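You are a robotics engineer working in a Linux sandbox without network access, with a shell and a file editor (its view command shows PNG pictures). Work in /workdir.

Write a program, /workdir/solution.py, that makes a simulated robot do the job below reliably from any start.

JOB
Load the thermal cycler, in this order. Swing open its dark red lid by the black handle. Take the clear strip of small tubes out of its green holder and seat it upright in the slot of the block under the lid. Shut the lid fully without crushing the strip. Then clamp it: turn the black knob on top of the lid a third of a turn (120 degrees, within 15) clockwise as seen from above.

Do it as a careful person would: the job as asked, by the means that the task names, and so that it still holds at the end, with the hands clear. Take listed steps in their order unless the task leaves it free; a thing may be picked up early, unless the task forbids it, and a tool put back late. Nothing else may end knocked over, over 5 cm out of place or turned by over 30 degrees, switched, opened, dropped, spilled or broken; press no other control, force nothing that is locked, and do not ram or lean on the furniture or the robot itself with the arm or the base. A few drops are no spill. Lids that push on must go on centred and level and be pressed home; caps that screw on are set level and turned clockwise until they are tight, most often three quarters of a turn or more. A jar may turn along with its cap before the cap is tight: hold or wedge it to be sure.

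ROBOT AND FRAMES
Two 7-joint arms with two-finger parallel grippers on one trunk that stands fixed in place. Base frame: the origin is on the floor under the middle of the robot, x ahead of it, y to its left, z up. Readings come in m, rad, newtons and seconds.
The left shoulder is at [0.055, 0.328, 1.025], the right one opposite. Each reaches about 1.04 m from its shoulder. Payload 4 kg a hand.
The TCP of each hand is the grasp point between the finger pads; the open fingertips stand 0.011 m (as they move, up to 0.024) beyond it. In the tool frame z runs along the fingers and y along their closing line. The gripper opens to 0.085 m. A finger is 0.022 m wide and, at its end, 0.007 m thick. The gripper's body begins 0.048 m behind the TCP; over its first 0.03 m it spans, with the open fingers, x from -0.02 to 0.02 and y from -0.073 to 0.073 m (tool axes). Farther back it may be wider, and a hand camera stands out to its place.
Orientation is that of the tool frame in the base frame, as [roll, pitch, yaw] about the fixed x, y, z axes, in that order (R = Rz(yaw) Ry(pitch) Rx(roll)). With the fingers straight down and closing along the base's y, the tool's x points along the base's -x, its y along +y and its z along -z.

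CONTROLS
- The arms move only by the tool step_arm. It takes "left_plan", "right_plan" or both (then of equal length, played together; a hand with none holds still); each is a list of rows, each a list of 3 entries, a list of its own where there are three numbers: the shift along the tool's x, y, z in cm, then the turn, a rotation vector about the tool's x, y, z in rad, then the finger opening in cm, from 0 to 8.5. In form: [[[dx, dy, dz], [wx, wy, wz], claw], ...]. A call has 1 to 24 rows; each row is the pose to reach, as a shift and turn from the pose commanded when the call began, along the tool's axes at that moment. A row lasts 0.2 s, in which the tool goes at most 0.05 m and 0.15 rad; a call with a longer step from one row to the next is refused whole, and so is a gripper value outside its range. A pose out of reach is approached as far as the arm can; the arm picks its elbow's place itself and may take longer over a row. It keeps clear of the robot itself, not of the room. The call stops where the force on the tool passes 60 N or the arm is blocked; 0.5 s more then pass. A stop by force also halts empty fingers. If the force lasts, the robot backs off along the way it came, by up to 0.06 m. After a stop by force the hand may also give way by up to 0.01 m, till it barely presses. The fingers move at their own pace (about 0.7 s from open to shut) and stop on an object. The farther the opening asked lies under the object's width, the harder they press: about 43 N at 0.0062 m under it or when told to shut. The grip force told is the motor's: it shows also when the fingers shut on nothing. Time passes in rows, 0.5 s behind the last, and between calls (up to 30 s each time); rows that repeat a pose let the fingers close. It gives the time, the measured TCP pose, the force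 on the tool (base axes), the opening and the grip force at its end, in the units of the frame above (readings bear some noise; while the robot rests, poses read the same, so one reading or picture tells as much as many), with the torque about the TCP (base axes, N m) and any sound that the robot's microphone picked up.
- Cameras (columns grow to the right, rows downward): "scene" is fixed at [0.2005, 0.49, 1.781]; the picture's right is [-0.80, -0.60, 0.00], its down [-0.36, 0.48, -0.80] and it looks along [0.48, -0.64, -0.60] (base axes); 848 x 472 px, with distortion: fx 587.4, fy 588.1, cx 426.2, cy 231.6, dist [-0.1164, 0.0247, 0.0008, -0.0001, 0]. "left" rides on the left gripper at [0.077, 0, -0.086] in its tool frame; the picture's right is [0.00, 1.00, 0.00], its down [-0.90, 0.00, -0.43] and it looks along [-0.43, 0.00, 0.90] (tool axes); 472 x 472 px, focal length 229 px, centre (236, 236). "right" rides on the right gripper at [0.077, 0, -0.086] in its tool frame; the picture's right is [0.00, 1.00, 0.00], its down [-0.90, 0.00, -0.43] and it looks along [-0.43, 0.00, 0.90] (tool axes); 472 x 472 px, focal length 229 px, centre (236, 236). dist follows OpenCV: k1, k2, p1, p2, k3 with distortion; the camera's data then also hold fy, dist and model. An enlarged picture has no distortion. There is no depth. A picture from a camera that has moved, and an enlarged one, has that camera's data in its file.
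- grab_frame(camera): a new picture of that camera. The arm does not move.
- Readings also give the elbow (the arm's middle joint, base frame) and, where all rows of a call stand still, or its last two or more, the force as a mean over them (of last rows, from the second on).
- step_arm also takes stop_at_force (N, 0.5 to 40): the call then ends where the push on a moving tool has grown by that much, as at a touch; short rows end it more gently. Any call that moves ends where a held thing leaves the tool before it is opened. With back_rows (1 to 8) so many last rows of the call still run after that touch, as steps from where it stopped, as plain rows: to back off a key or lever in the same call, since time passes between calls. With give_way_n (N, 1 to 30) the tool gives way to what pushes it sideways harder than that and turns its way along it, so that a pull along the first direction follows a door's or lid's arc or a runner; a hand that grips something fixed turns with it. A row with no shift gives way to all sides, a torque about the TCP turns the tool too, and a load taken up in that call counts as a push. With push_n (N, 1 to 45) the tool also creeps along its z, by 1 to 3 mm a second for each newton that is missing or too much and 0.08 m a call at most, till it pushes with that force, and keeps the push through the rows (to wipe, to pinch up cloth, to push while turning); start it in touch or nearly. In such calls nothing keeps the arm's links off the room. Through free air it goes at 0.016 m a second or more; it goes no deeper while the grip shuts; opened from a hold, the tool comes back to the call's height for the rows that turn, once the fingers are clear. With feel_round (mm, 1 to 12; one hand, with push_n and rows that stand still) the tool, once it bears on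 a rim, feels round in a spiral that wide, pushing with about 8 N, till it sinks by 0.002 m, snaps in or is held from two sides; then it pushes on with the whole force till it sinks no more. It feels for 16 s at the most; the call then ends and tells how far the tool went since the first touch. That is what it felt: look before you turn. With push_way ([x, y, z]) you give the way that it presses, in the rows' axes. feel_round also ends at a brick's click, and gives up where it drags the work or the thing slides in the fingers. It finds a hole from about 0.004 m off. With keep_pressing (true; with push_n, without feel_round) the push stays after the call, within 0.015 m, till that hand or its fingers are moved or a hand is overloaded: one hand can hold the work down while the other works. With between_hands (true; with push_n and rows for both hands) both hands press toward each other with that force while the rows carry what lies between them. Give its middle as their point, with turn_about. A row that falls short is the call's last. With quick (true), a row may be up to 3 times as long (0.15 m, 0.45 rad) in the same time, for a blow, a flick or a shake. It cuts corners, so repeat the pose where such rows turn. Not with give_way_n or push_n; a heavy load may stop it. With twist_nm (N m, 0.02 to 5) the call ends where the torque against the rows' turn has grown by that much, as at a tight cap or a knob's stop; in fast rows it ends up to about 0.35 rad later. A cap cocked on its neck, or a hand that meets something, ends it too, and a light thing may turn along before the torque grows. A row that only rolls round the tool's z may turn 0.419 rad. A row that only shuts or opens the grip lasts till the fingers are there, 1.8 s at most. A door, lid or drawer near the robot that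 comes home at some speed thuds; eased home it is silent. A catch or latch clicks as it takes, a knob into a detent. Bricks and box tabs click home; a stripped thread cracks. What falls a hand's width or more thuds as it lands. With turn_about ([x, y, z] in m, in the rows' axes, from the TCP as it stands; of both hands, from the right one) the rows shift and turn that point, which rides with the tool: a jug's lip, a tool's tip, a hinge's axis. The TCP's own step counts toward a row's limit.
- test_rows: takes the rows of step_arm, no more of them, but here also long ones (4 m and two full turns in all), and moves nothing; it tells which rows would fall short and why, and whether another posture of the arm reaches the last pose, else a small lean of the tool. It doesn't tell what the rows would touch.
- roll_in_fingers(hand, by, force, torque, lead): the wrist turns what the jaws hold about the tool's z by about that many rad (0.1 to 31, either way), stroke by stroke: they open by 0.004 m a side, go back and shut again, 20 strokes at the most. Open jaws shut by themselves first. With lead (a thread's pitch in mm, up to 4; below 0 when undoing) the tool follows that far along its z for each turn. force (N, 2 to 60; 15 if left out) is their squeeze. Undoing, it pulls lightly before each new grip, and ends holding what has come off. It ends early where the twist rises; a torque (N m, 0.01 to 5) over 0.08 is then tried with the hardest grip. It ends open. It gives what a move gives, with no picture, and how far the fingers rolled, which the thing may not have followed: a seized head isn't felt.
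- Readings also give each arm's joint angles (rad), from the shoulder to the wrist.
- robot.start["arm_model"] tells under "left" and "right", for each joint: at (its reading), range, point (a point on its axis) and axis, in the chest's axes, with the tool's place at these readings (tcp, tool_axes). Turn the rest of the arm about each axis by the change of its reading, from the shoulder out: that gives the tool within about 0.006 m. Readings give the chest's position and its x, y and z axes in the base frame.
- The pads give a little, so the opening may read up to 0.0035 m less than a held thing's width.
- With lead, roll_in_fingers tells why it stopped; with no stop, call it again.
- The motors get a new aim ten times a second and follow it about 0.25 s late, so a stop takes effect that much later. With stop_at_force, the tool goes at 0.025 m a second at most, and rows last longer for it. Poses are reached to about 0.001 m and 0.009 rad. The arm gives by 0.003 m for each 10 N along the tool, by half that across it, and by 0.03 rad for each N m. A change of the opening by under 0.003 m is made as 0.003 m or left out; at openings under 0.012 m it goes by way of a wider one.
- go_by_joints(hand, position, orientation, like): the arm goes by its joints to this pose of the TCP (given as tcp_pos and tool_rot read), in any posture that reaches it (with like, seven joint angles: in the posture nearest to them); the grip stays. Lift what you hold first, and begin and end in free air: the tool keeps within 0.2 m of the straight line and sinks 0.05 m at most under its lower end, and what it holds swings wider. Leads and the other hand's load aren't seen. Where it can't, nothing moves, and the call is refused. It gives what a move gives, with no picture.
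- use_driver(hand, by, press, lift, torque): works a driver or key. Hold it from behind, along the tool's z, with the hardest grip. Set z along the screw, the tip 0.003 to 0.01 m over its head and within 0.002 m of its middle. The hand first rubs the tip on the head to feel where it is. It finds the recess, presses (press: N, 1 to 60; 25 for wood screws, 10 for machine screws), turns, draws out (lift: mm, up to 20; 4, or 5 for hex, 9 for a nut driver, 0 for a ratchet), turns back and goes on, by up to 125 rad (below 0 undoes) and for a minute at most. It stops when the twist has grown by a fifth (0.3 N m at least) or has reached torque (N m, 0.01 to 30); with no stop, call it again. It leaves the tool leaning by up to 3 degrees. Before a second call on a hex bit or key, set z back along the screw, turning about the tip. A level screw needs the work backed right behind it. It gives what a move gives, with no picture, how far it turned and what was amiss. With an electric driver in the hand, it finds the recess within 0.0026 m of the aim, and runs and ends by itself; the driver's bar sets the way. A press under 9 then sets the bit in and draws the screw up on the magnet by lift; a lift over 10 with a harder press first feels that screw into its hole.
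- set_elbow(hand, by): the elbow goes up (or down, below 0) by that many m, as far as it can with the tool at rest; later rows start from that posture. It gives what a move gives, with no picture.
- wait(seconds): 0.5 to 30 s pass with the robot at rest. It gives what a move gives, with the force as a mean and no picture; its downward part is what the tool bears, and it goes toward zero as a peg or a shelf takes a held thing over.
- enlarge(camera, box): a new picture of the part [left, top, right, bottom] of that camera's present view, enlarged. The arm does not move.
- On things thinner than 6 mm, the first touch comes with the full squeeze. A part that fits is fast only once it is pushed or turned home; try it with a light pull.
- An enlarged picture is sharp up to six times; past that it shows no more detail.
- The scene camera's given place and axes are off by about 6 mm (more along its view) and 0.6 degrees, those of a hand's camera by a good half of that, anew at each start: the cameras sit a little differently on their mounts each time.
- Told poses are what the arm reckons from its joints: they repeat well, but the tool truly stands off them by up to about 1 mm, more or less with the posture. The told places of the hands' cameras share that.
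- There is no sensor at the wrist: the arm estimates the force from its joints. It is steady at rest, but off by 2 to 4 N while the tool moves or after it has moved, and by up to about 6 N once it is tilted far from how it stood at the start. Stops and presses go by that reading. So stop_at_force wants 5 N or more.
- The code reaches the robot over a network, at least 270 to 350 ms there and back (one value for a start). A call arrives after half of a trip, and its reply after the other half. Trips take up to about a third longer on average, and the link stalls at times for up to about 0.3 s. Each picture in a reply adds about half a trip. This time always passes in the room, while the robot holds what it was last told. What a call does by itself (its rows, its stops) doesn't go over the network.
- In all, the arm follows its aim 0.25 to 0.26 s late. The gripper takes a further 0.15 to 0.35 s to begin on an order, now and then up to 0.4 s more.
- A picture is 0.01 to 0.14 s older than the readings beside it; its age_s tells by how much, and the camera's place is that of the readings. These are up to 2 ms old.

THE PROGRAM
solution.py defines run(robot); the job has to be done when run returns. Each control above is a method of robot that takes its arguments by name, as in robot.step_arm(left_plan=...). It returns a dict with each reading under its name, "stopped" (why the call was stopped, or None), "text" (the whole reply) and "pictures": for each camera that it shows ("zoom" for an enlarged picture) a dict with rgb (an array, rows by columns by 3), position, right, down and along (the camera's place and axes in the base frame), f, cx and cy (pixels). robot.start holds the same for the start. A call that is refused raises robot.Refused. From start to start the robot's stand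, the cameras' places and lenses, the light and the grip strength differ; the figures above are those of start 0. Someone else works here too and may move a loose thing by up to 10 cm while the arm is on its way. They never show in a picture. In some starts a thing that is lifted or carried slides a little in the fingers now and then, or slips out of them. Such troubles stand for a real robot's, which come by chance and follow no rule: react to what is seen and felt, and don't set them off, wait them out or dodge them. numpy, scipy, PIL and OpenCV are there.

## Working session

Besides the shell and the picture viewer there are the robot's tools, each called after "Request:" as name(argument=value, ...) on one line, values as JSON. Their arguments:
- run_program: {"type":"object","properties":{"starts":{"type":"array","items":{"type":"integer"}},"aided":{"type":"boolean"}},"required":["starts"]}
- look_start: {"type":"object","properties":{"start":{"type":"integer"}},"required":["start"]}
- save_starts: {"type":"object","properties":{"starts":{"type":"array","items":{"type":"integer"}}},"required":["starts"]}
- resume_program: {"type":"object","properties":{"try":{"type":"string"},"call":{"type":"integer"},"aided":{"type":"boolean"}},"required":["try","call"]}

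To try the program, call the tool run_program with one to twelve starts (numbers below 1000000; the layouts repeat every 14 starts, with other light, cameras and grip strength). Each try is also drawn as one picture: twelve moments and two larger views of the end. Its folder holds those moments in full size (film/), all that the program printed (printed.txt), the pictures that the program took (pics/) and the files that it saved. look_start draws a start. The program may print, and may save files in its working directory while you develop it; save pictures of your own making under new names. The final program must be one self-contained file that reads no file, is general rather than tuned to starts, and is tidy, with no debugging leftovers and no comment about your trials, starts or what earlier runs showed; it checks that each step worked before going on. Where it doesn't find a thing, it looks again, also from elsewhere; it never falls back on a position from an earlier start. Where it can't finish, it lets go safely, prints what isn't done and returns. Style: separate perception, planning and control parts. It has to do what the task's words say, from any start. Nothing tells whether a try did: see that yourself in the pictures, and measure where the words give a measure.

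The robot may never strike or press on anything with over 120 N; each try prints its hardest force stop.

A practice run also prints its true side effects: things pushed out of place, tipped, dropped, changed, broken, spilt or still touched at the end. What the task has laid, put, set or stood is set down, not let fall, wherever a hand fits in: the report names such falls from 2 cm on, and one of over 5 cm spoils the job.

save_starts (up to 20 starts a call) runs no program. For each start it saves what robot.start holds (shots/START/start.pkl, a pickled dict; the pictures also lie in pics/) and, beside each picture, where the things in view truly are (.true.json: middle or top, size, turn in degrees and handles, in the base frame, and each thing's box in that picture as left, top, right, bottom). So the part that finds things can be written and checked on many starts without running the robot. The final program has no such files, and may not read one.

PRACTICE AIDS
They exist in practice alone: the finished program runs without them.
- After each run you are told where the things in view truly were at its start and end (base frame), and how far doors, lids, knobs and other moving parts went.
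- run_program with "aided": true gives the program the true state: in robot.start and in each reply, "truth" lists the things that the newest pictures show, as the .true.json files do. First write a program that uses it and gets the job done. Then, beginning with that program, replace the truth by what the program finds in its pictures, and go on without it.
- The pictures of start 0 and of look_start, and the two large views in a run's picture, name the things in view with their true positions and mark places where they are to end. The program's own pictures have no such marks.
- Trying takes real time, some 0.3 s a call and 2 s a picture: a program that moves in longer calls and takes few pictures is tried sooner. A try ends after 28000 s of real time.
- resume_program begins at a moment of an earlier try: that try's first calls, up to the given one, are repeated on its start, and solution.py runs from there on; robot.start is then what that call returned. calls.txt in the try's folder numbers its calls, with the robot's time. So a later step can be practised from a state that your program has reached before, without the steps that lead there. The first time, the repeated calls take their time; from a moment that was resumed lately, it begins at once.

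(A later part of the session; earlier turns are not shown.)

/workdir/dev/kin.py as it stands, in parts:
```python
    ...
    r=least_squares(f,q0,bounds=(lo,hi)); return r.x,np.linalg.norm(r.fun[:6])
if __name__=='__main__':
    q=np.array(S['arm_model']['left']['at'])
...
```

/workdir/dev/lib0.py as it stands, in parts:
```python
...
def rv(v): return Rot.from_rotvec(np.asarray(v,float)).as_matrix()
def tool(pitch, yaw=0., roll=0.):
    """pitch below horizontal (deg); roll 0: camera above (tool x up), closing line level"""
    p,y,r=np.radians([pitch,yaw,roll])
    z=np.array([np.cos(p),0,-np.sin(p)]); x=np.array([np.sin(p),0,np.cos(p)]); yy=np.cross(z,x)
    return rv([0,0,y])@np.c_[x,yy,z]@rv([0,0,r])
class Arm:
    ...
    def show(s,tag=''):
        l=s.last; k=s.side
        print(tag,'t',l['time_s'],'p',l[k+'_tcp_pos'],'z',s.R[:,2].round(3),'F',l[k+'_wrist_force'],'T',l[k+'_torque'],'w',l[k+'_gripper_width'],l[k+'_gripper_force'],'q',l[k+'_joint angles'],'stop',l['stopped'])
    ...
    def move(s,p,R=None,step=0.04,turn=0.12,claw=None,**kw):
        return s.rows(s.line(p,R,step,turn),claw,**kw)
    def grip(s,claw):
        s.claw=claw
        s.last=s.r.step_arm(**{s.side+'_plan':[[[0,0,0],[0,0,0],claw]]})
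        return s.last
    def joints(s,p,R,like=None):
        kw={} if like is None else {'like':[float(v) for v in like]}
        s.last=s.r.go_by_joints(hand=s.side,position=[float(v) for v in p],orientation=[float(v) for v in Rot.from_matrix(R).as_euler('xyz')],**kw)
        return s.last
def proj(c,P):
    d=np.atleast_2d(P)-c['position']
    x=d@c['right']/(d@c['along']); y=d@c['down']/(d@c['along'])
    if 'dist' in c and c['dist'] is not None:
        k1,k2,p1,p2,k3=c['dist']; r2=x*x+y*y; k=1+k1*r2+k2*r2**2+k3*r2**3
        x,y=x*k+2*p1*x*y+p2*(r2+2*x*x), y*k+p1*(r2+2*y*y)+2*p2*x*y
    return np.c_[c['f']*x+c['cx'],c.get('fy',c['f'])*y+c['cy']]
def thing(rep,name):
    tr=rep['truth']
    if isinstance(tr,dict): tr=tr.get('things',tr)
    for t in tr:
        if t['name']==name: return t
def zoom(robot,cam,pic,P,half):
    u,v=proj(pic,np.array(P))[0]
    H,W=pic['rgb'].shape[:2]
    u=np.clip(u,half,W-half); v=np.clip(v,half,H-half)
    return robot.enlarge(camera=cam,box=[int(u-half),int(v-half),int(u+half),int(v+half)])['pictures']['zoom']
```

View /workdir/runs/002_start1/film.png

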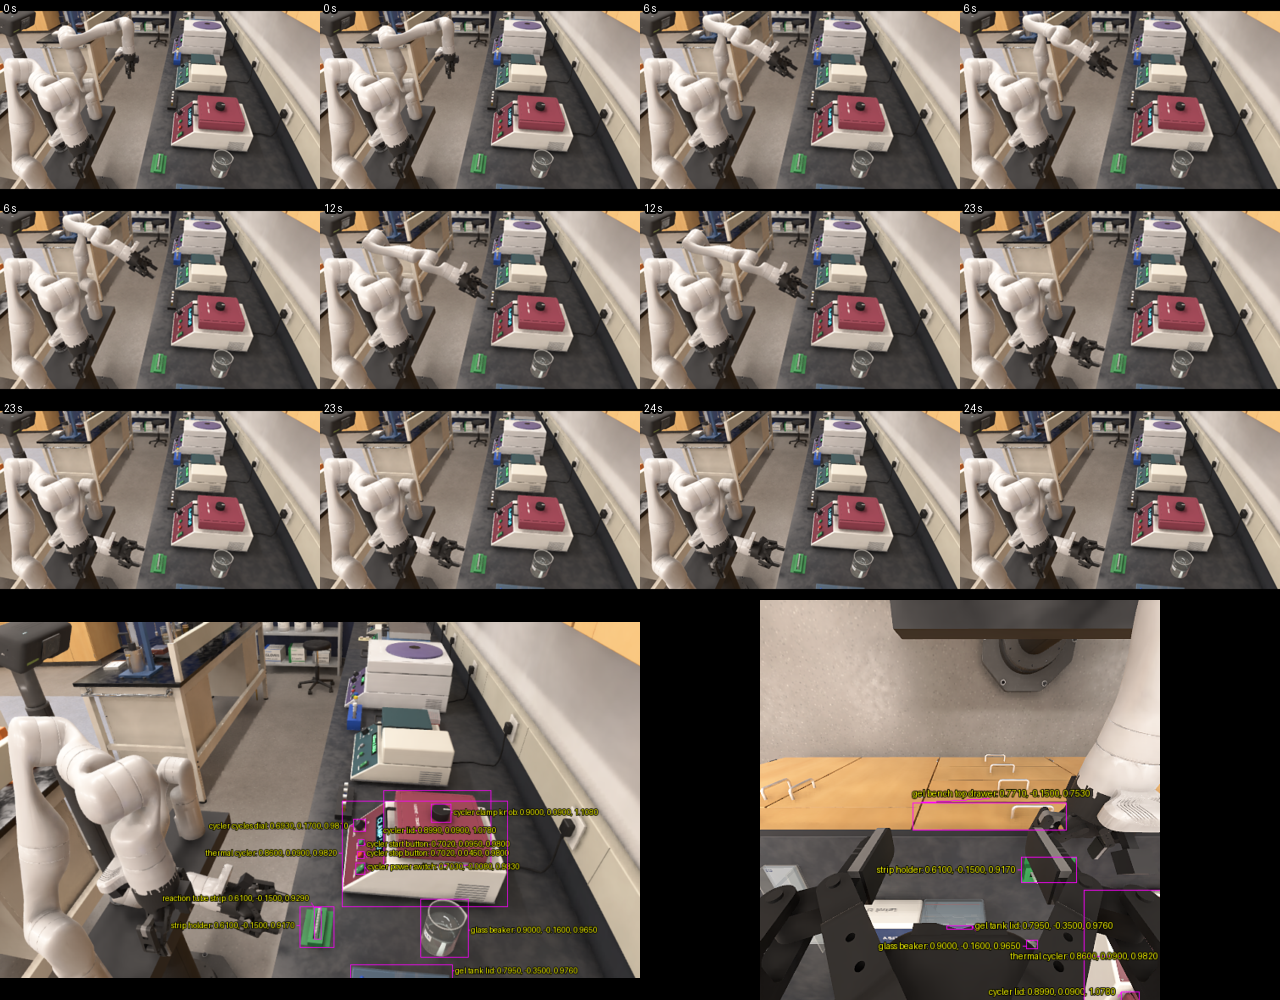

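```bash
cd /workdir; cat > dev/mont.py <<'EOF'
import sys,cv2,numpy as np,os
def mont(files,out,cols=3,h=560):
    ims=[]
    for f in files:
        im=cv2.imread(f) if isinstance(f,str) else f
        s=h/im.shape[0]; im=cv2.resize(im,None,fx=s,fy=s,interpolation=cv2.INTER_AREA if s<1 else cv2.INTER_CUBIC)
        if isinstance(f,str): cv2.putText(im,os.path.basename(f)[:-4],(5,18),0,0.55,(0,255,255),1)
        ims.append(im[:h])
    rows=[np.hstack(ims[i:i+cols]) for i in range(0,len(ims),cols)]
    W=max(r.shape[1] for r in rows)
    cv2.imwrite(out,np.vstack([np.pad(r,((0,0),(0,W-r.shape[1]),(0,0))) for r in rows]))
if __name__=='__main__':
    mont(sys.argv[4:],sys.argv[1],int(sys.argv[2]),int(sys.argv[3]))
EOF
cd runs/002_start1/pics; python3 /workdir/dev/mont.py /workdir/my/a.png 3 560 001_zoom.png 002_zoom.png 006_left.png 007_zoom.png 008_zoom.png 013_left.png 014_zoom.png 017_left.png 018_zoom.png; cat 007_zoom.json; file 007_zoom.png 001_zoom.png
```

```text
{"position": [0.7143, 0.0901, 1.3283], "right": [0.0025, -1.0, 0.0004], "down": [-0.8692, -0.0024, -0.4945], "along": [0.4945, 0.0008, -0.8692], "f": 675.9, "cx": 236.0, "cy": 5.9, "age_s": 0.035}bash: file: command not found
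```

View /workdir/my/a.png

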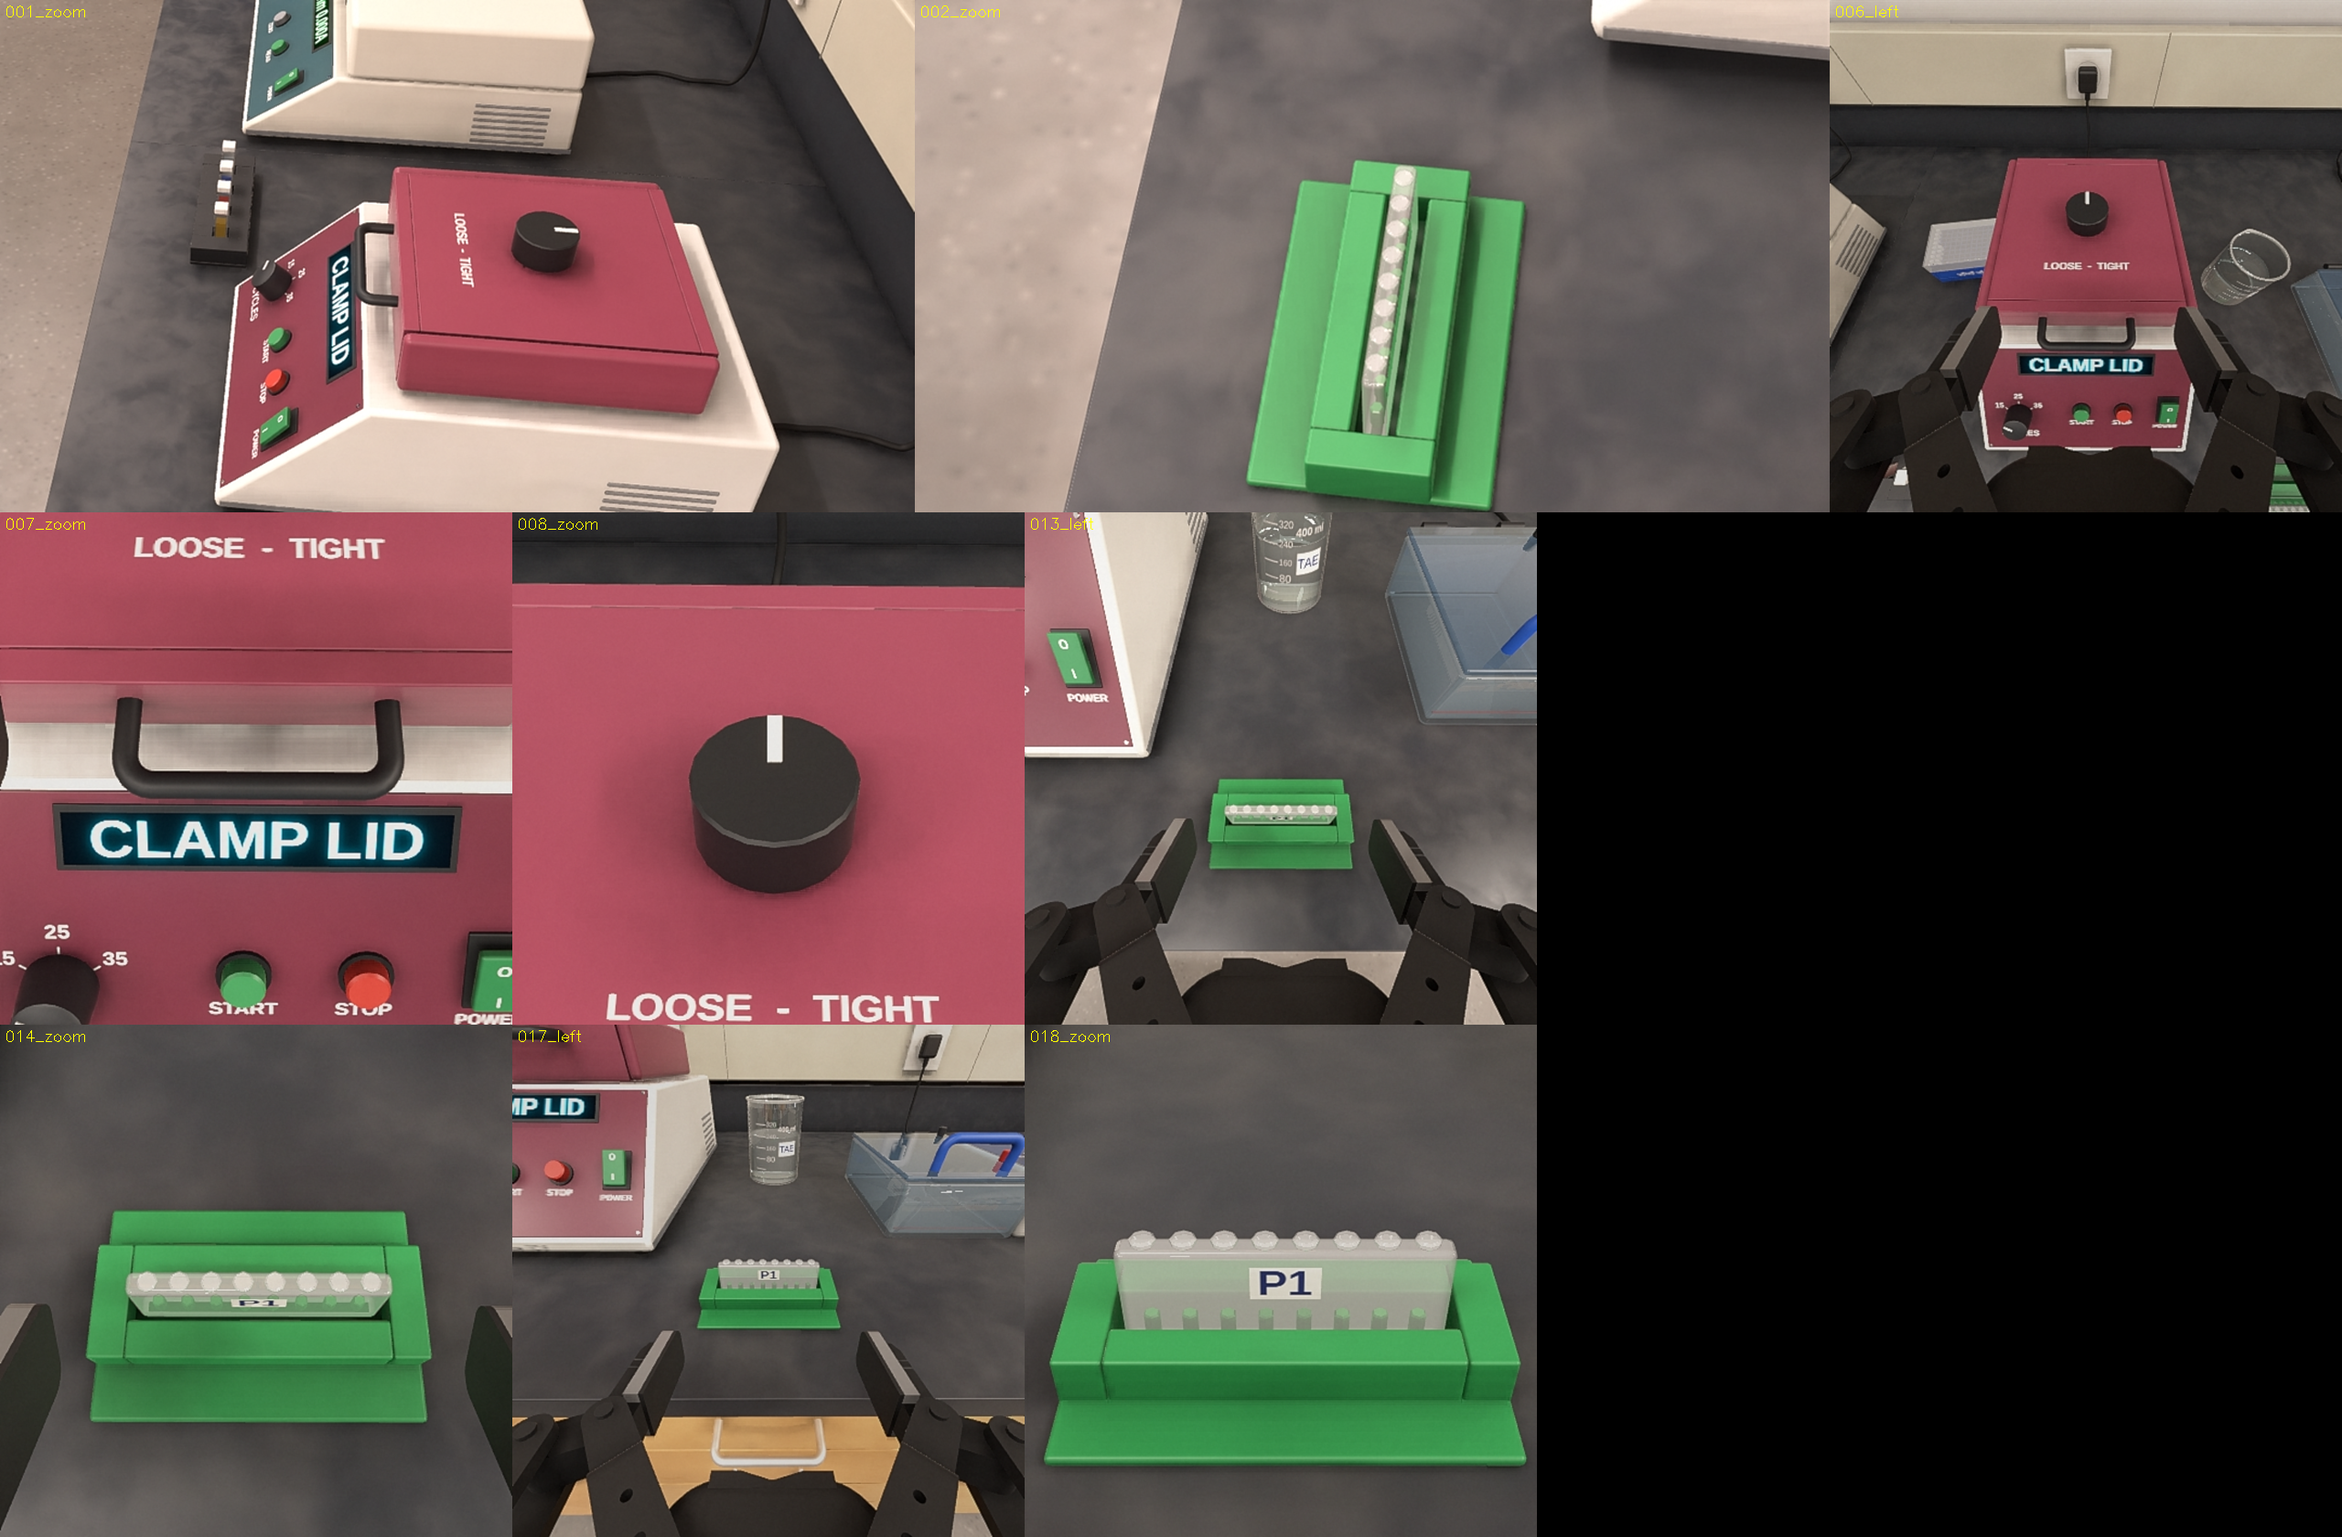

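```bash
cd /workdir/dev && cat > e2.py <<'EOF'
def run(robot):
    A=Arm(robot,'left')
    lid=thing(robot.start,'cycler lid'); h=np.array(lid['handles'][0]); piv=np.array(lid['pivot'])
    sc=robot.start['pictures']['scene']
    A.joints([0.55,0.15,1.25],tool(35,0,0),like=[-1.87,-0.31,-2.18,1.4,0.06,0.83,-0.45]); A.show('look')
    def hp(th): return piv+rv([0,np.radians(th),0])@(h-piv)
    R=tool(15,0,90)
    A.move(h-0.08*R[:,2],R,claw=3.0); A.show('pre')
    robot.grab_frame(camera='left')
    A.move(h-0.008*R[:,2],R,step=0.01,stop_at_force=10); A.show('at')
    robot.grab_frame(camera='left')
    zoom(robot,'scene',sc,h,50)
    A.grip(0.6); A.show('grip')
    robot.grab_frame(camera='left')
    zoom(robot,'scene',sc,h,50)
    for a in range(0,75,15):
        poses=[]
        for th in np.arange(a+1.5,a+15.1,1.5):
            Rk=tool(15-th*0.2,0,90)
            poses.append((hp(th)-0.003*Rk[:,2],Rk))
        A.rows(poses); A.show(f'arc {a+15}'); print('   want',poses[-1][0].round(4), [l for l in A.last['text'].split('\n') if 'sound' in l or 'short' in l])
        z=robot.enlarge(camera='scene',box=[420,90,700,370]); print(thing(z,'cycler lid')['now'])
    robot.grab_frame(camera='left')
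    A.grip(2.5); A.show('open')
    z=robot.enlarge(camera='scene',box=[420,90,700,370]); print(thing(z,'cycler lid')['now'])
    A.move(A.p-0.1*A.R[:,2],step=0.01); A.show('back')
    robot.wait(seconds=3)
    z=robot.enlarge(camera='scene',box=[420,90,700,370]); print(thing(z,'cycler lid')['now'])
    A.move(h+[0.02,0,0.10],tool(30,0,0),claw=8.5); A.show()
    z=robot.grab_frame(camera='left'); p=z['pictures']['left']; print(z['truth'])
    zoom(robot,'left',p,h+[0.138,0,-0.02],90)
    z=robot.enlarge(camera='scene',box=[420,90,700,370]); print(z['truth'])
EOF
cat lib0.py e2.py > ../solution.py
```

```text
(no output)
```

Request:
run_program(starts=[1], aided=true)

```text
start 1: the program ran to its end; ended at 50 s after 29 calls; force stops 0; side effects: none; picture: runs/003_start1/film.png
truly, at the start (base frame, m): cycler lid middle [0.899, 0.09, 1.078], turned to -0.0 degrees (shut 0.0, open 95.0); reaction tube strip middle [0.61, -0.15, 0.929], turned -90.0 degrees; cycler clamp knob middle [0.9, 0.09, 1.108], turned to 0.0 degrees (shut 0.0, open 120.0); cuvette middle [0.64, 0.332, 0.939], turned -90.0 degrees; cuvette middle [0.64, 0.368, 0.939], turned -90.0 degrees; cuvette middle [0.64, 0.296, 0.939], turned -90.0 degrees; cuvette middle [0.64, 0.404, 0.939], turned -90.0 degrees; cuvette rack middle [0.64, 0.35, 0.921], turned -90.0 degrees; strip holder middle [0.61, -0.15, 0.917], turned -90.0 degrees; cycler cycles dial middle [0.693, 0.17, 0.981], turned to 0.0 degrees (shut 0.0, open 120.0); photometer power switch middle [0.696, 0.53, 0.97], turned to 7.0 degrees (shut -7.0, open 7.0); cycler start button middle [0.702, 0.095, 0.98], slid to -0.0 (shut 0.0, open 0.004); gel tank lid middle [0.795, -0.35, 0.976], turned to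 -0.0 degrees (shut 0.0, open 105.0)
truly, at the end (base frame, m): cycler lid middle [1.017, 0.09, 1.168], turned to 75.1 degrees (shut 0.0, open 95.0); reaction tube strip middle [0.61, -0.15, 0.929], turned -90.0 degrees; cycler block top [0.89, 0.09, 1.043], turned -90.0 degrees; cycler clamp knob middle [1.046, 0.09, 1.174], turned to 0.0 degrees (shut 0.0, open 120.0); cycler start button middle [0.702, 0.095, 0.98], slid to -0.0 (shut 0.0, open 0.004); cycler stop button middle [0.702, 0.045, 0.98], slid to -0.0 (shut 0.0, open 0.004); thermal cycler middle [0.86, 0.09, 0.982], turned -90.0 degrees; cycler cycles dial middle [0.693, 0.17, 0.981], turned to 0.0 degrees (shut 0.0, open 120.0); cycler power switch middle [0.703, -0.008, 0.983], turned to 7.0 degrees (shut -7.0, open 7.0); tip box lid middle [0.95, 0.3, 0.962], turned -82.0 degrees; cuvette middle [0.64, 0.296, 0.939], turned -90.0 degrees; glass beaker middle [0.9, -0.16, 0.965], turned -90.0 degrees; pipette tip box middle [0.95, 0.3, 0.936], turned -82.0 degrees; cuvette middle [0.64, 0.332, 0.939], turned -90.0 degrees; strip holder middle [0.61, -0.15, 0.917], turned -90.0 degrees; cuvette rack middle [0.64, 0.35, 0.921], turned -90.0 degrees
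truly, parts that move: cycler lid turns from 0 (shut) to 95 (open) degrees: -0 at the start, -0 to 75.1 on the way, 75.1 at the end; cycler clamp knob turns from 0 (shut) to 120 (open) degrees: 0 at the start, 0 to 0 on the way, 0 at the end; cycler cycles dial turns from 0 (shut) to 120 (open) degrees: 0 at the start, 0 to 0 on the way, 0 at the end; photometer power switch turns from -7 (shut) to 7 (open) degrees: 7 at the start, 7 to 7 on the way, 7 at the end; cycler start button slides from 0 (shut) to 4 (open) mm: -0 at the start, -0 to -0 on the way, -0 at the end; gel tank lid turns from 0 (shut) to 105 (open) degrees: -0 at the start, -0 to -0 on the way, -0 at the end; cycler stop button slides from 0 (shut) to 4 (open) mm: -0 at the start, -0 to -0 on the way, -0 at the end; cycler power switch turns from -7 (shut) to 7 (open) degrees: 7 at the start, 7 to 7 on the way, 7 at the end
moves': 'turns', 'axis': [0.0, 1.0, 0.0], 'pivot': [1.016, 0.09, 1.046], 'now': 75.1, 'shut_open': [0.0, 95.0]}, {'name': 'reaction tube strip', 'centre': [0.61, -0.15, 0.929], 'size': [0.076, 0.007, 0.03], 'yaw': -90.0, 'tilt': 0, 'foot_top_z': [0.914, 0.944]}, {'name': 'cycler block', 'top': [0.89, 0.09, 1.043], 'size': [0.08, 0.013], 'yaw': -90.0}, {'name': 'cycler clamp knob', 'centre': [1.046, 0.09, 1.174], 'handles': [[1.048, 0.09, 1.175]], 'moves': 'turns', 'axis': [-0.97, 0.0, -0.26], 'pivot': [1.038, 0.09, 1.172], 'now': 0.0, 'shut_open': [0.0, 120.0]}, {'name': 'cycler start button', 'centre': [0.702, 0.095, 0.98], 'handles': [[0.699, 0.095, 0.983]], 'moves': 'slides', 'axis': [0.71, 0.0, -0.71], 'now': -0.0, 'shut_open': [0.0, 0.004]}, {'name': 'cycler stop button', 'centre': [0.702, 0.045, 0.98], 'handles': [[0.699, 0.045, 0.983]], 'moves': 'slides', 'axis': [0.71, 0.0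, -0.71], 'now': -0.0, 'shut_open': [0.0, 0.004]}, {'name': 'thermal cycler', 'centre': [0.86, 0.09, 0.982], 'size': [0.26, 0.4, 0.144], 'yaw': -90.0, 'tilt': 0, 'foot_top_z': [0.91, 1.054]}, {'name': 'cycler cycles dial', 'centre': [0.693, 0.17, 0.981], 'handles': [[0.69, 0.17, 0.983]], 'moves': 'turns', 'axis': [0.71, 0.0, -0.71], 'pivot': [0.701, 0.17, 0.973], 'now': 0.0, 'shut_open': [0.0, 120.0]}, {'name': 'cycler power switch', 'centre': [0.703, -0.008, 0.983], 'handles': [[0.695, -0.008, 0.975]], 'moves': 'turns', 'axis': [0.0, -1.0, 0.0], 'pivot': [0.705, -0.008, 0.982], 'now': 7.0, 'shut_open': [-7.0, 7.0]}, {'name': 'tip box lid', 'centre': [0.95, 0.3, 0.962], 'size': [0.12, 0.084, 0.024], 'yaw': -82.0, 'tilt': 0, 'foot_top_z': [0.95, 0.974]}, {'name': 'cuvette', 'centre': [0.64, 0.296, 0.939], 'size': [0.013, 0.013, 0.051], 'yaw': -90.0, 'tilt': 0, 'foot_top_z': [0.914, 0.965]}, {'name': 'glass beaker', 'centre': [0.9, -0.16, 0.965], 'size': [0.08, 0.08, 0.11], 'yaw': -90.0, 'tilt': 0, 'foot_top_z': [0.91, 1.02]}, {'name': 'pipette tip box', 'centre': [0.95, 0.3, 0.936], 'size': [0.12, 0.084, 0.052], 'yaw': -82.0, 'tilt': 0, 'foot_top_z': [0.91, 0.962]}, {'name': 'cuvette', 'centre': [0.64, 0.332, 0.939], 'size': [0.013, 0.013, 0.051], 'yaw': -90.0, 'tilt': 0, 'foot_top_z': [0.914, 0.965]}, {'name': 'strip holder', 'centre': [0.61, -0.15, 0.917], 'size': [0.104, 0.07, 0.015], 'yaw': -90.0, 'tilt': 0, 'foot_top_z': [0.91, 0.925]}, {'name': 'cuvette rack', 'centre': [0.64, 0.35, 0.921], 'size': [0.164, 0.056, 0.022], 'yaw': -90.0, 'tilt': 0, 'foot_top_z': [0.91, 0.932]}]
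```

```bash
cd /workdir/runs/003_start1; cut -c1-330 printed.txt; ls pics/*.png; python3 /workdir/dev/mont.py /workdir/my/a.png 4 400 $(ls pics/*.png | grep -v 000_ )
```

```text
look t 5.5 p [0.5502, 0.1499, 1.2501] z [ 0.82   0.003 -0.573] F [-1.0, 1.3, -1.5] T [-0.09, 0.0, 0.01] w 0.0852 0.0 q [-1.122, 0.054, -1.792, 1.641, 0.819, 0.834, -1.004] stop None
pre t 9.2 p [0.6836, 0.0894, 1.0955] z [ 0.965 -0.002 -0.262] F [-0.1, 1.2, -0.3] T [-0.05, 0.08, -0.07] w 0.0296 0.1 q [-1.716, -1.051, -1.559, 1.888, 0.813, -0.438, -0.22] stop None
at t 13.4 p [0.7551, 0.0902, 1.0769] z [ 0.966 -0.005 -0.26 ] F [-2.2, 0.6, -1.5] T [-0.01, -0.17, 0.06] w 0.0296 0.1 q [-1.902, -1.107, -1.656, 1.712, 0.782, -0.433, -0.25] stop None
grip t 16.5 p [0.7543, 0.0904, 1.0763] z [ 0.967 -0.004 -0.255] F [-1.3, 1.0, -3.2] T [0.05, 0.08, 0.09] w 0.0088 31.5 q [-1.899, -1.117, -1.649, 1.717, 0.768, -0.44, -0.246] stop None
arc 15 t 20.2 p [0.7732, 0.0902, 1.1439] z [ 0.977  0.003 -0.213] F [-8.9, 0.5, -5.4] T [0.08, -0.03, 0.33] w 0.0083 31.5 q [-1.934, -0.984, -1.695, 1.599, 0.911, -0.323, -0.269] stop None
   want [0.7752 0.09   1.1404] []
16.0
arc 30 t 23.5 p [0.8073, 0.09, 1.2003] z [ 0.988 -0.002 -0.155] F [-9.2, 0.0, -1.8] T [0.23, 0.1, 0.12] w 0.0088 31.7 q [-2.026, -0.909, -1.772, 1.445, 1.011, -0.244, -0.3] stop None
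   want [0.8076 0.09   1.1986] []
30.8
arc 45 t 26.8 p [0.8542, 0.0899, 1.2461] z [ 0.994 -0.005 -0.106] F [-6.6, -0.3, -3.3] T [0.32, 0.02, 0.03] w 0.0088 31.9 q [-2.206, -0.826, -2.018, 1.229, 1.218, -0.094, -0.361] stop None
   want [0.8539 0.09   1.2464] []
45.5
arc 60 t 30.1 p [0.9115, 0.0898, 1.2794] z [ 0.999  0.002 -0.054] F [-4.5, -1.6, -3.7] T [0.42, 0.09, 0.13] w 0.0088 31.8 q [-2.52, -0.784, -2.555, 0.955, 1.269, 0.154, -0.106] stop None
   want [0.9111 0.09   1.2806] []
60.3
arc 75 t 33.4 p [0.9758, 0.0896, 1.2972] z [ 1.    -0.005 -0.   ] F [-5.2, -1.2, -5.4] T [0.44, -0.11, -0.16] w 0.0088 31.7 q [-2.71, -0.944, -2.775, 0.562, 0.897, 0.251, 0.393] stop None
   want [0.9753 0.09   1.2989] []
75.0
open t 36.7 p [0.9743, 0.0903, 1.301] z [ 1.    -0.005 -0.   ] F [-1.6, 0.7, 1.0] T [-0.01, -0.03, 0.0] w 0.0248 0.0 q [-2.714, -0.937, -2.787, 0.562, 0.895, 0.255, 0.415] stop None
75.1
back t 41.0 p [0.8772, 0.0906, 1.297] z [1.    0.002 0.005] F [0.0, 1.4, -1.7] T [0.08, -0.04, 0.03] w 0.0252 0.1 q [-2.265, -0.85, -2.018, 1.107, 0.834, -0.061, -0.019] stop None
75.1
 t 48.9 p [0.7816, 0.0896, 1.1734] z [ 0.865  0.003 -0.501] F [0.2, -0.6, -2.1] T [0.26, -0.15, 0.32] w 0.0852 0.1 q [-2.349, -0.571, -2.51, 1.248, 0.094, 0.419, -0.489] stop None
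[{'name': 'cycler lid', 'centre': [1.017, 0.09, 1.168], 'handles': [[0.979, 0.09, 1.299]], 'moves': 'turns', 'axis': [0.0, 1.0, 0.0], 'pivot': [1.016, 0.09, 1.046], 'now': 75.1, 'shut_open': [0.0, 95.0]}, {'name': 'reaction tube strip', 'centre': [0.61, -0.15, 0.929], 'size': [0.076, 0.007, 0.03], 'yaw': -90.0, 'tilt': 0, 'foot_
[{'name': 'cycler lid', 'centre': [1.017, 0.09, 1.168], 'handles': [[0.979, 0.09, 1.299]], 'moves': 'turns', 'axis': [0.0, 1.0, 0.0], 'pivot': [1.016, 0.09, 1.046], 'now': 75.1, 'shut_open': [0.0, 95.0]}, {'name': 'reaction tube strip', 'centre': [0.61, -0.15, 0.929], 'size': [0.076, 0.007, 0.03], 'yaw': -90.0, 'tilt': 0, 'foot_
pics/000_left.png
pics/000_right.png
pics/000_scene.png
pics/004_left.png
pics/007_left.png
pics/008_zoom.png
pics/010_left.png
pics/011_zoom.png
pics/014_zoom.png
pics/016_zoom.png
pics/019_zoom.png
pics/021_zoom.png
pics/024_zoom.png
pics/025_left.png
pics/027_zoom.png
pics/031_zoom.png
pics/034_left.png
pics/035_zoom.png
pics/036_zoom.png
```

View /workdir/my/a.png

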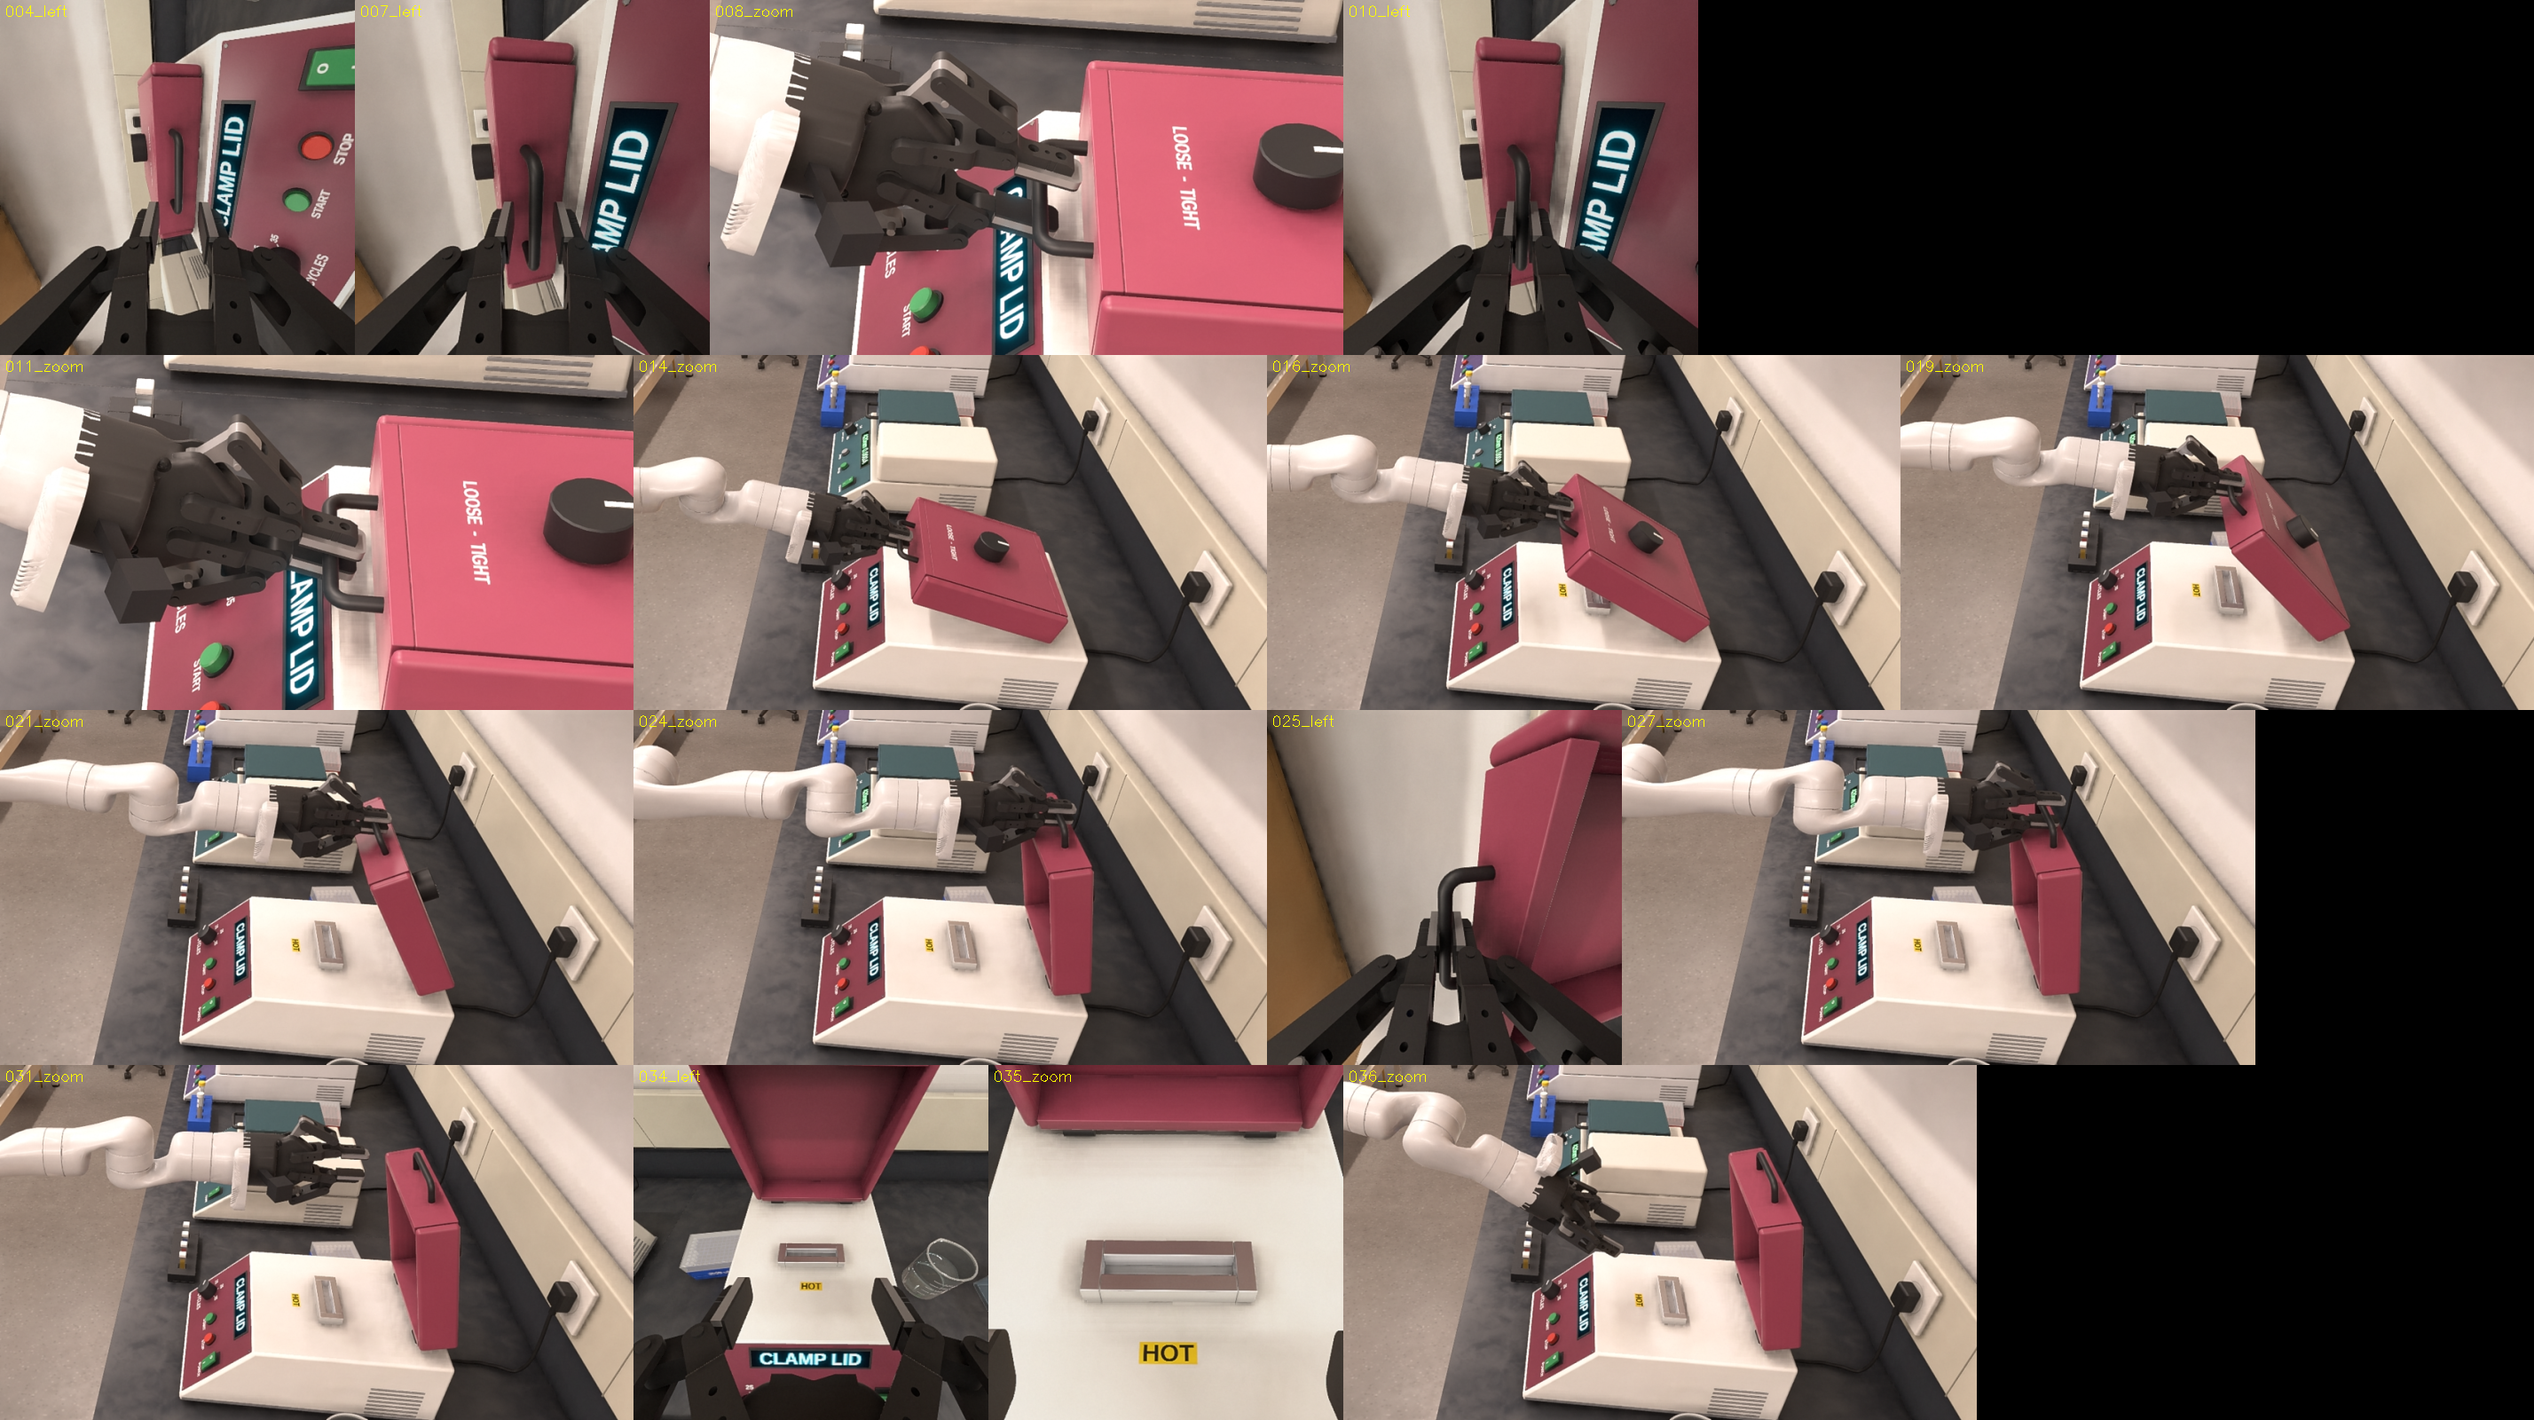

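```bash
cd /workdir/dev && cat > e3.py <<'EOF'
def run(robot):
    A=Arm(robot,'left'); B=Arm(robot,'right')
    shots=[]
    def keep(tag,rep,cam):
        shots.append(dict(tag=tag,pic=rep['pictures'][cam],truth=rep.get('truth'),p=np.array(rep['left_tcp_pos']) if 'left_tcp_pos' in rep else A.p,R=A.R,w=A.last['left_gripper_width']))
        pickle.dump(shots,open('shots.pkl','wb'))
        return rep
    def grab(tag):
        return keep(tag,robot.grab_frame(camera='left'),'left')
    def zm(tag,P,half):
        c=dict(position=A.p+A.R@[0.077,0,-0.086],right=A.R@[0,1,0],down=A.R@[-0.903,0,-0.43],along=A.R@[-0.43,0,0.903],f=229,cx=236,cy=236)
        u,v=np.clip(proj(c,np.array(P))[0],half,472-half)
        return keep(tag,robot.enlarge(camera='left',box=[int(u-half),int(v-half),int(u+half),int(v+half)]),'zoom')
    def note(tag):
        A.show(tag); 
        ex=[l for l in A.last['text'].split('\n') if not l.startswith(('left','right','time','chest'))]
        if ex: print('     ',ex)
    def sp(tag,rep):
        for n in ('reaction tube strip','strip holder'):
            t=thing(rep,n)
            print('   ',tag,n,t and (t['centre'],t['yaw'],t['tilt'],t['foot_top_z']), t and 'rel',t and (np.array(t['centre'])-A.p).round(4))
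    lid=thing(robot.start,'cycler lid'); h=np.array(lid['handles'][0]); piv=np.array(lid['pivot'])
    kn=np.array(thing(robot.start,'cycler clamp knob')['pivot'])
    st=np.array(thing(robot.start,'reaction tube strip')['centre'])
    B.move([0.30,-0.55,1.18])
    A.joints([0.55,0.15,1.30],tool(35,0,0),like=[-1.87,-0.31,-2.18,1.4,0.06,0.83,-0.45]); note('look')
    grab('survey')
    aim=kn+[-0.04,0,0]
    for i,(pt,yw,rl,d) in enumerate([(35,15,0,0.26),(35,-35,0,0.26),(45,-10,-75,0.28),(40,0,90,0.28)]):
        R=tool(pt,yw,rl); cam=aim-d*(R@[-0.43,0,0.903]); p=cam-R@[0.077,0,-0.086]
        A.move(p,R); note(f'view{i} {p.round(3)}')
        grab(f'view{i}'); zm(f'view{i}z',aim,118)
    def hp(th): return piv+rv([0,np.radians(th),0])@(h-piv)
    def hpose(th):
        Rk=tool(15-th*0.2,0,90); return hp(th)-0.006*Rk[:,2],Rk
    p,R=hpose(0)
    A.move(p-0.05*R[:,2],R,claw=3.0); note('pre')
    A.move(p,R,step=0.01,stop_at_force=10); note('at')
    A.grip(0.4); note('grip')
    A.rows([hpose(t) for t in np.linspace(0,76,25)[1:]]); note('opened')
    A.grip(2.5); note('rel')
    A.move(A.p-0.10*A.R[:,2],step=0.02); note('back')
    r=grab('openlid'); print('lid',thing(r,'cycler lid')['now'])
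    slot=piv+[-0.126,0,0.008]
    G=tool(35,0,0)
    A.move(slot+[-0.08,0,0.12],G,claw=8.5); note('blocklook'); grab('block0'); zm('block0z',slot,70)
    A.move(slot+[-0.02,0,0.06],G); note('blocklook'); grab('block1'); zm('block1z',slot,90)
    A.move(slot+[-0.25,0,0.12],G)
    A.move(st+[-0.03,0,0.17],G); note('over'); r=grab('holder0'); sp('over',r); zm('holder0z',st,70)
    for k in range(3):
        t=thing(r,'reaction tube strip'); st=np.array(t['centre']); yw=(t['yaw']+90+90)%180-90
        G=tool(35,yw,0); g=st+[0,0,0.0163]+rv([0,0,np.radians(yw)])@[-0.002,0,0]
        A.move(g+[0,0,0.04],G); note('near'); r=grab('holder1'); sp('near',r); zm('holder1z',st,90)
        if np.linalg.norm(np.array(thing(r,'reaction tube strip')['centre'])-st)<0.002: break
    A.move(g,G,step=0.01,stop_at_force=6); note('down'); r=zm('around',A.p,110); sp('down',r)
    A.grip(7.3); note('grip'); r=zm('gripped',A.p,110); sp('grip',r)
    A.move(A.p+[0,0,0.04],step=0.01); note('lift'); r=zm('lifted',A.p,110); sp('lift',r)
    G=tool(35,0,0)
    A.move([A.p[0],A.p[1],1.13],G,step=0.03); note('up'); r=zm('up',A.p,110); sp('up',r)
    A.move([h[0]-0.05,slot[1],1.13],G,step=0.03); note('front'); r=zm('front',A.p,110); sp('front',r)
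    A.move(slot+[-0.002,0,0.055],G,step=0.03); note('above'); r=zm('above',A.p,110); sp('above',r)
    t=thing(r,'reaction tube strip')
    if t and np.linalg.norm(np.array(t['centre'])-A.p)<0.03:
        off=np.array(t['centre'])-A.p
        A.move(slot+[0,0,0.021]-off,G,step=0.01); note('hover'); r=zm('hover',A.p,110); sp('hover',r)
        off=np.array(thing(r,'reaction tube strip')['centre'])-A.p
        A.move(slot+[0,0,0.002]-off,G,step=0.002,stop_at_force=5); note('in'); r=zm('in',A.p,110); sp('in',r)
        A.grip(8.5); note('rel'); r=zm('released',A.p,110); sp('rel',r)
        A.move(A.p+[-0.01,0,0.04],step=0.01); r=zm('seated',slot,90); sp('seated',r)
        A.move(slot+[-0.10,0,0.05],tool(25,0,0)); r=zm('seated2',slot,70); sp('seated',r)
    else:
        robot.grab_frame(camera='scene')
        A.move(st+[-0.03,0,0.25],tool(50,0,0),claw=8.5); r=grab('lost'); sp('lost',r)
        return
    p,R=hpose(76)
    A.move(p-0.12*R[:,2],R,claw=2.5); note('pre'); r=grab('prehandle'); zm('prehandlez',hp(76),100)
    p,R=hpose(thing(r,'cycler lid')['now'])
    A.move(p,R,step=0.01,stop_at_force=10); note('at')
    A.grip(0.4); note('grip')
    A.rows([hpose(t) for t in np.linspace(76,4,25)[1:]]); note('nearly')
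    A.rows([hpose(t) for t in np.linspace(4,-1.5,12)[1:]],stop_at_force=15); note('shut')
    A.grip(3.0); note('rel')
    A.move(A.p-0.05*A.R[:,2],step=0.02); r=grab('shut'); print('lid',thing(r,'cycler lid')['now'])
    A.move(A.p+[0,0,0.10],claw=7.0)
    def kpose(yw,up=0):
        R=tool(28,yw,0); return kn+[0,0,0.0235+up]-rv([0,0,np.radians(yw)])@[0.006,0,0],R
    for s in range(2):
        A.move(*kpose(15,0.04),claw=6.5); note('kover'); r=zm('knob',kn,90); print('knob',thing(r,'cycler clamp knob')['now'])
        A.move(*kpose(15),step=0.01,stop_at_force=8); note('kdown')
        A.grip(3.8); note('kgrip')
        A.rows([kpose(y) for y in np.linspace(15,-15,8)[1:]]); note('kturn')
        A.rows([kpose(y) for y in np.linspace(-15,-45,8)[1:]]); note('kturn')
        r=zm('knobheld',kn,90); print('knob',thing(r,'cycler clamp knob')['now'])
        A.grip(6.5); note('krel')
        A.move(*kpose(-45,0.04)); 
    A.move(*kpose(-10,0.06)); r=zm('knob',kn,90); print('knob',thing(r,'cycler clamp knob')['now'])
    A.move(h+[-0.1,0,0.15],tool(30,0,0)); grab('end')
EOF
cat lib0.py e3.py > ../solution.py
```

```text
(no output)
```

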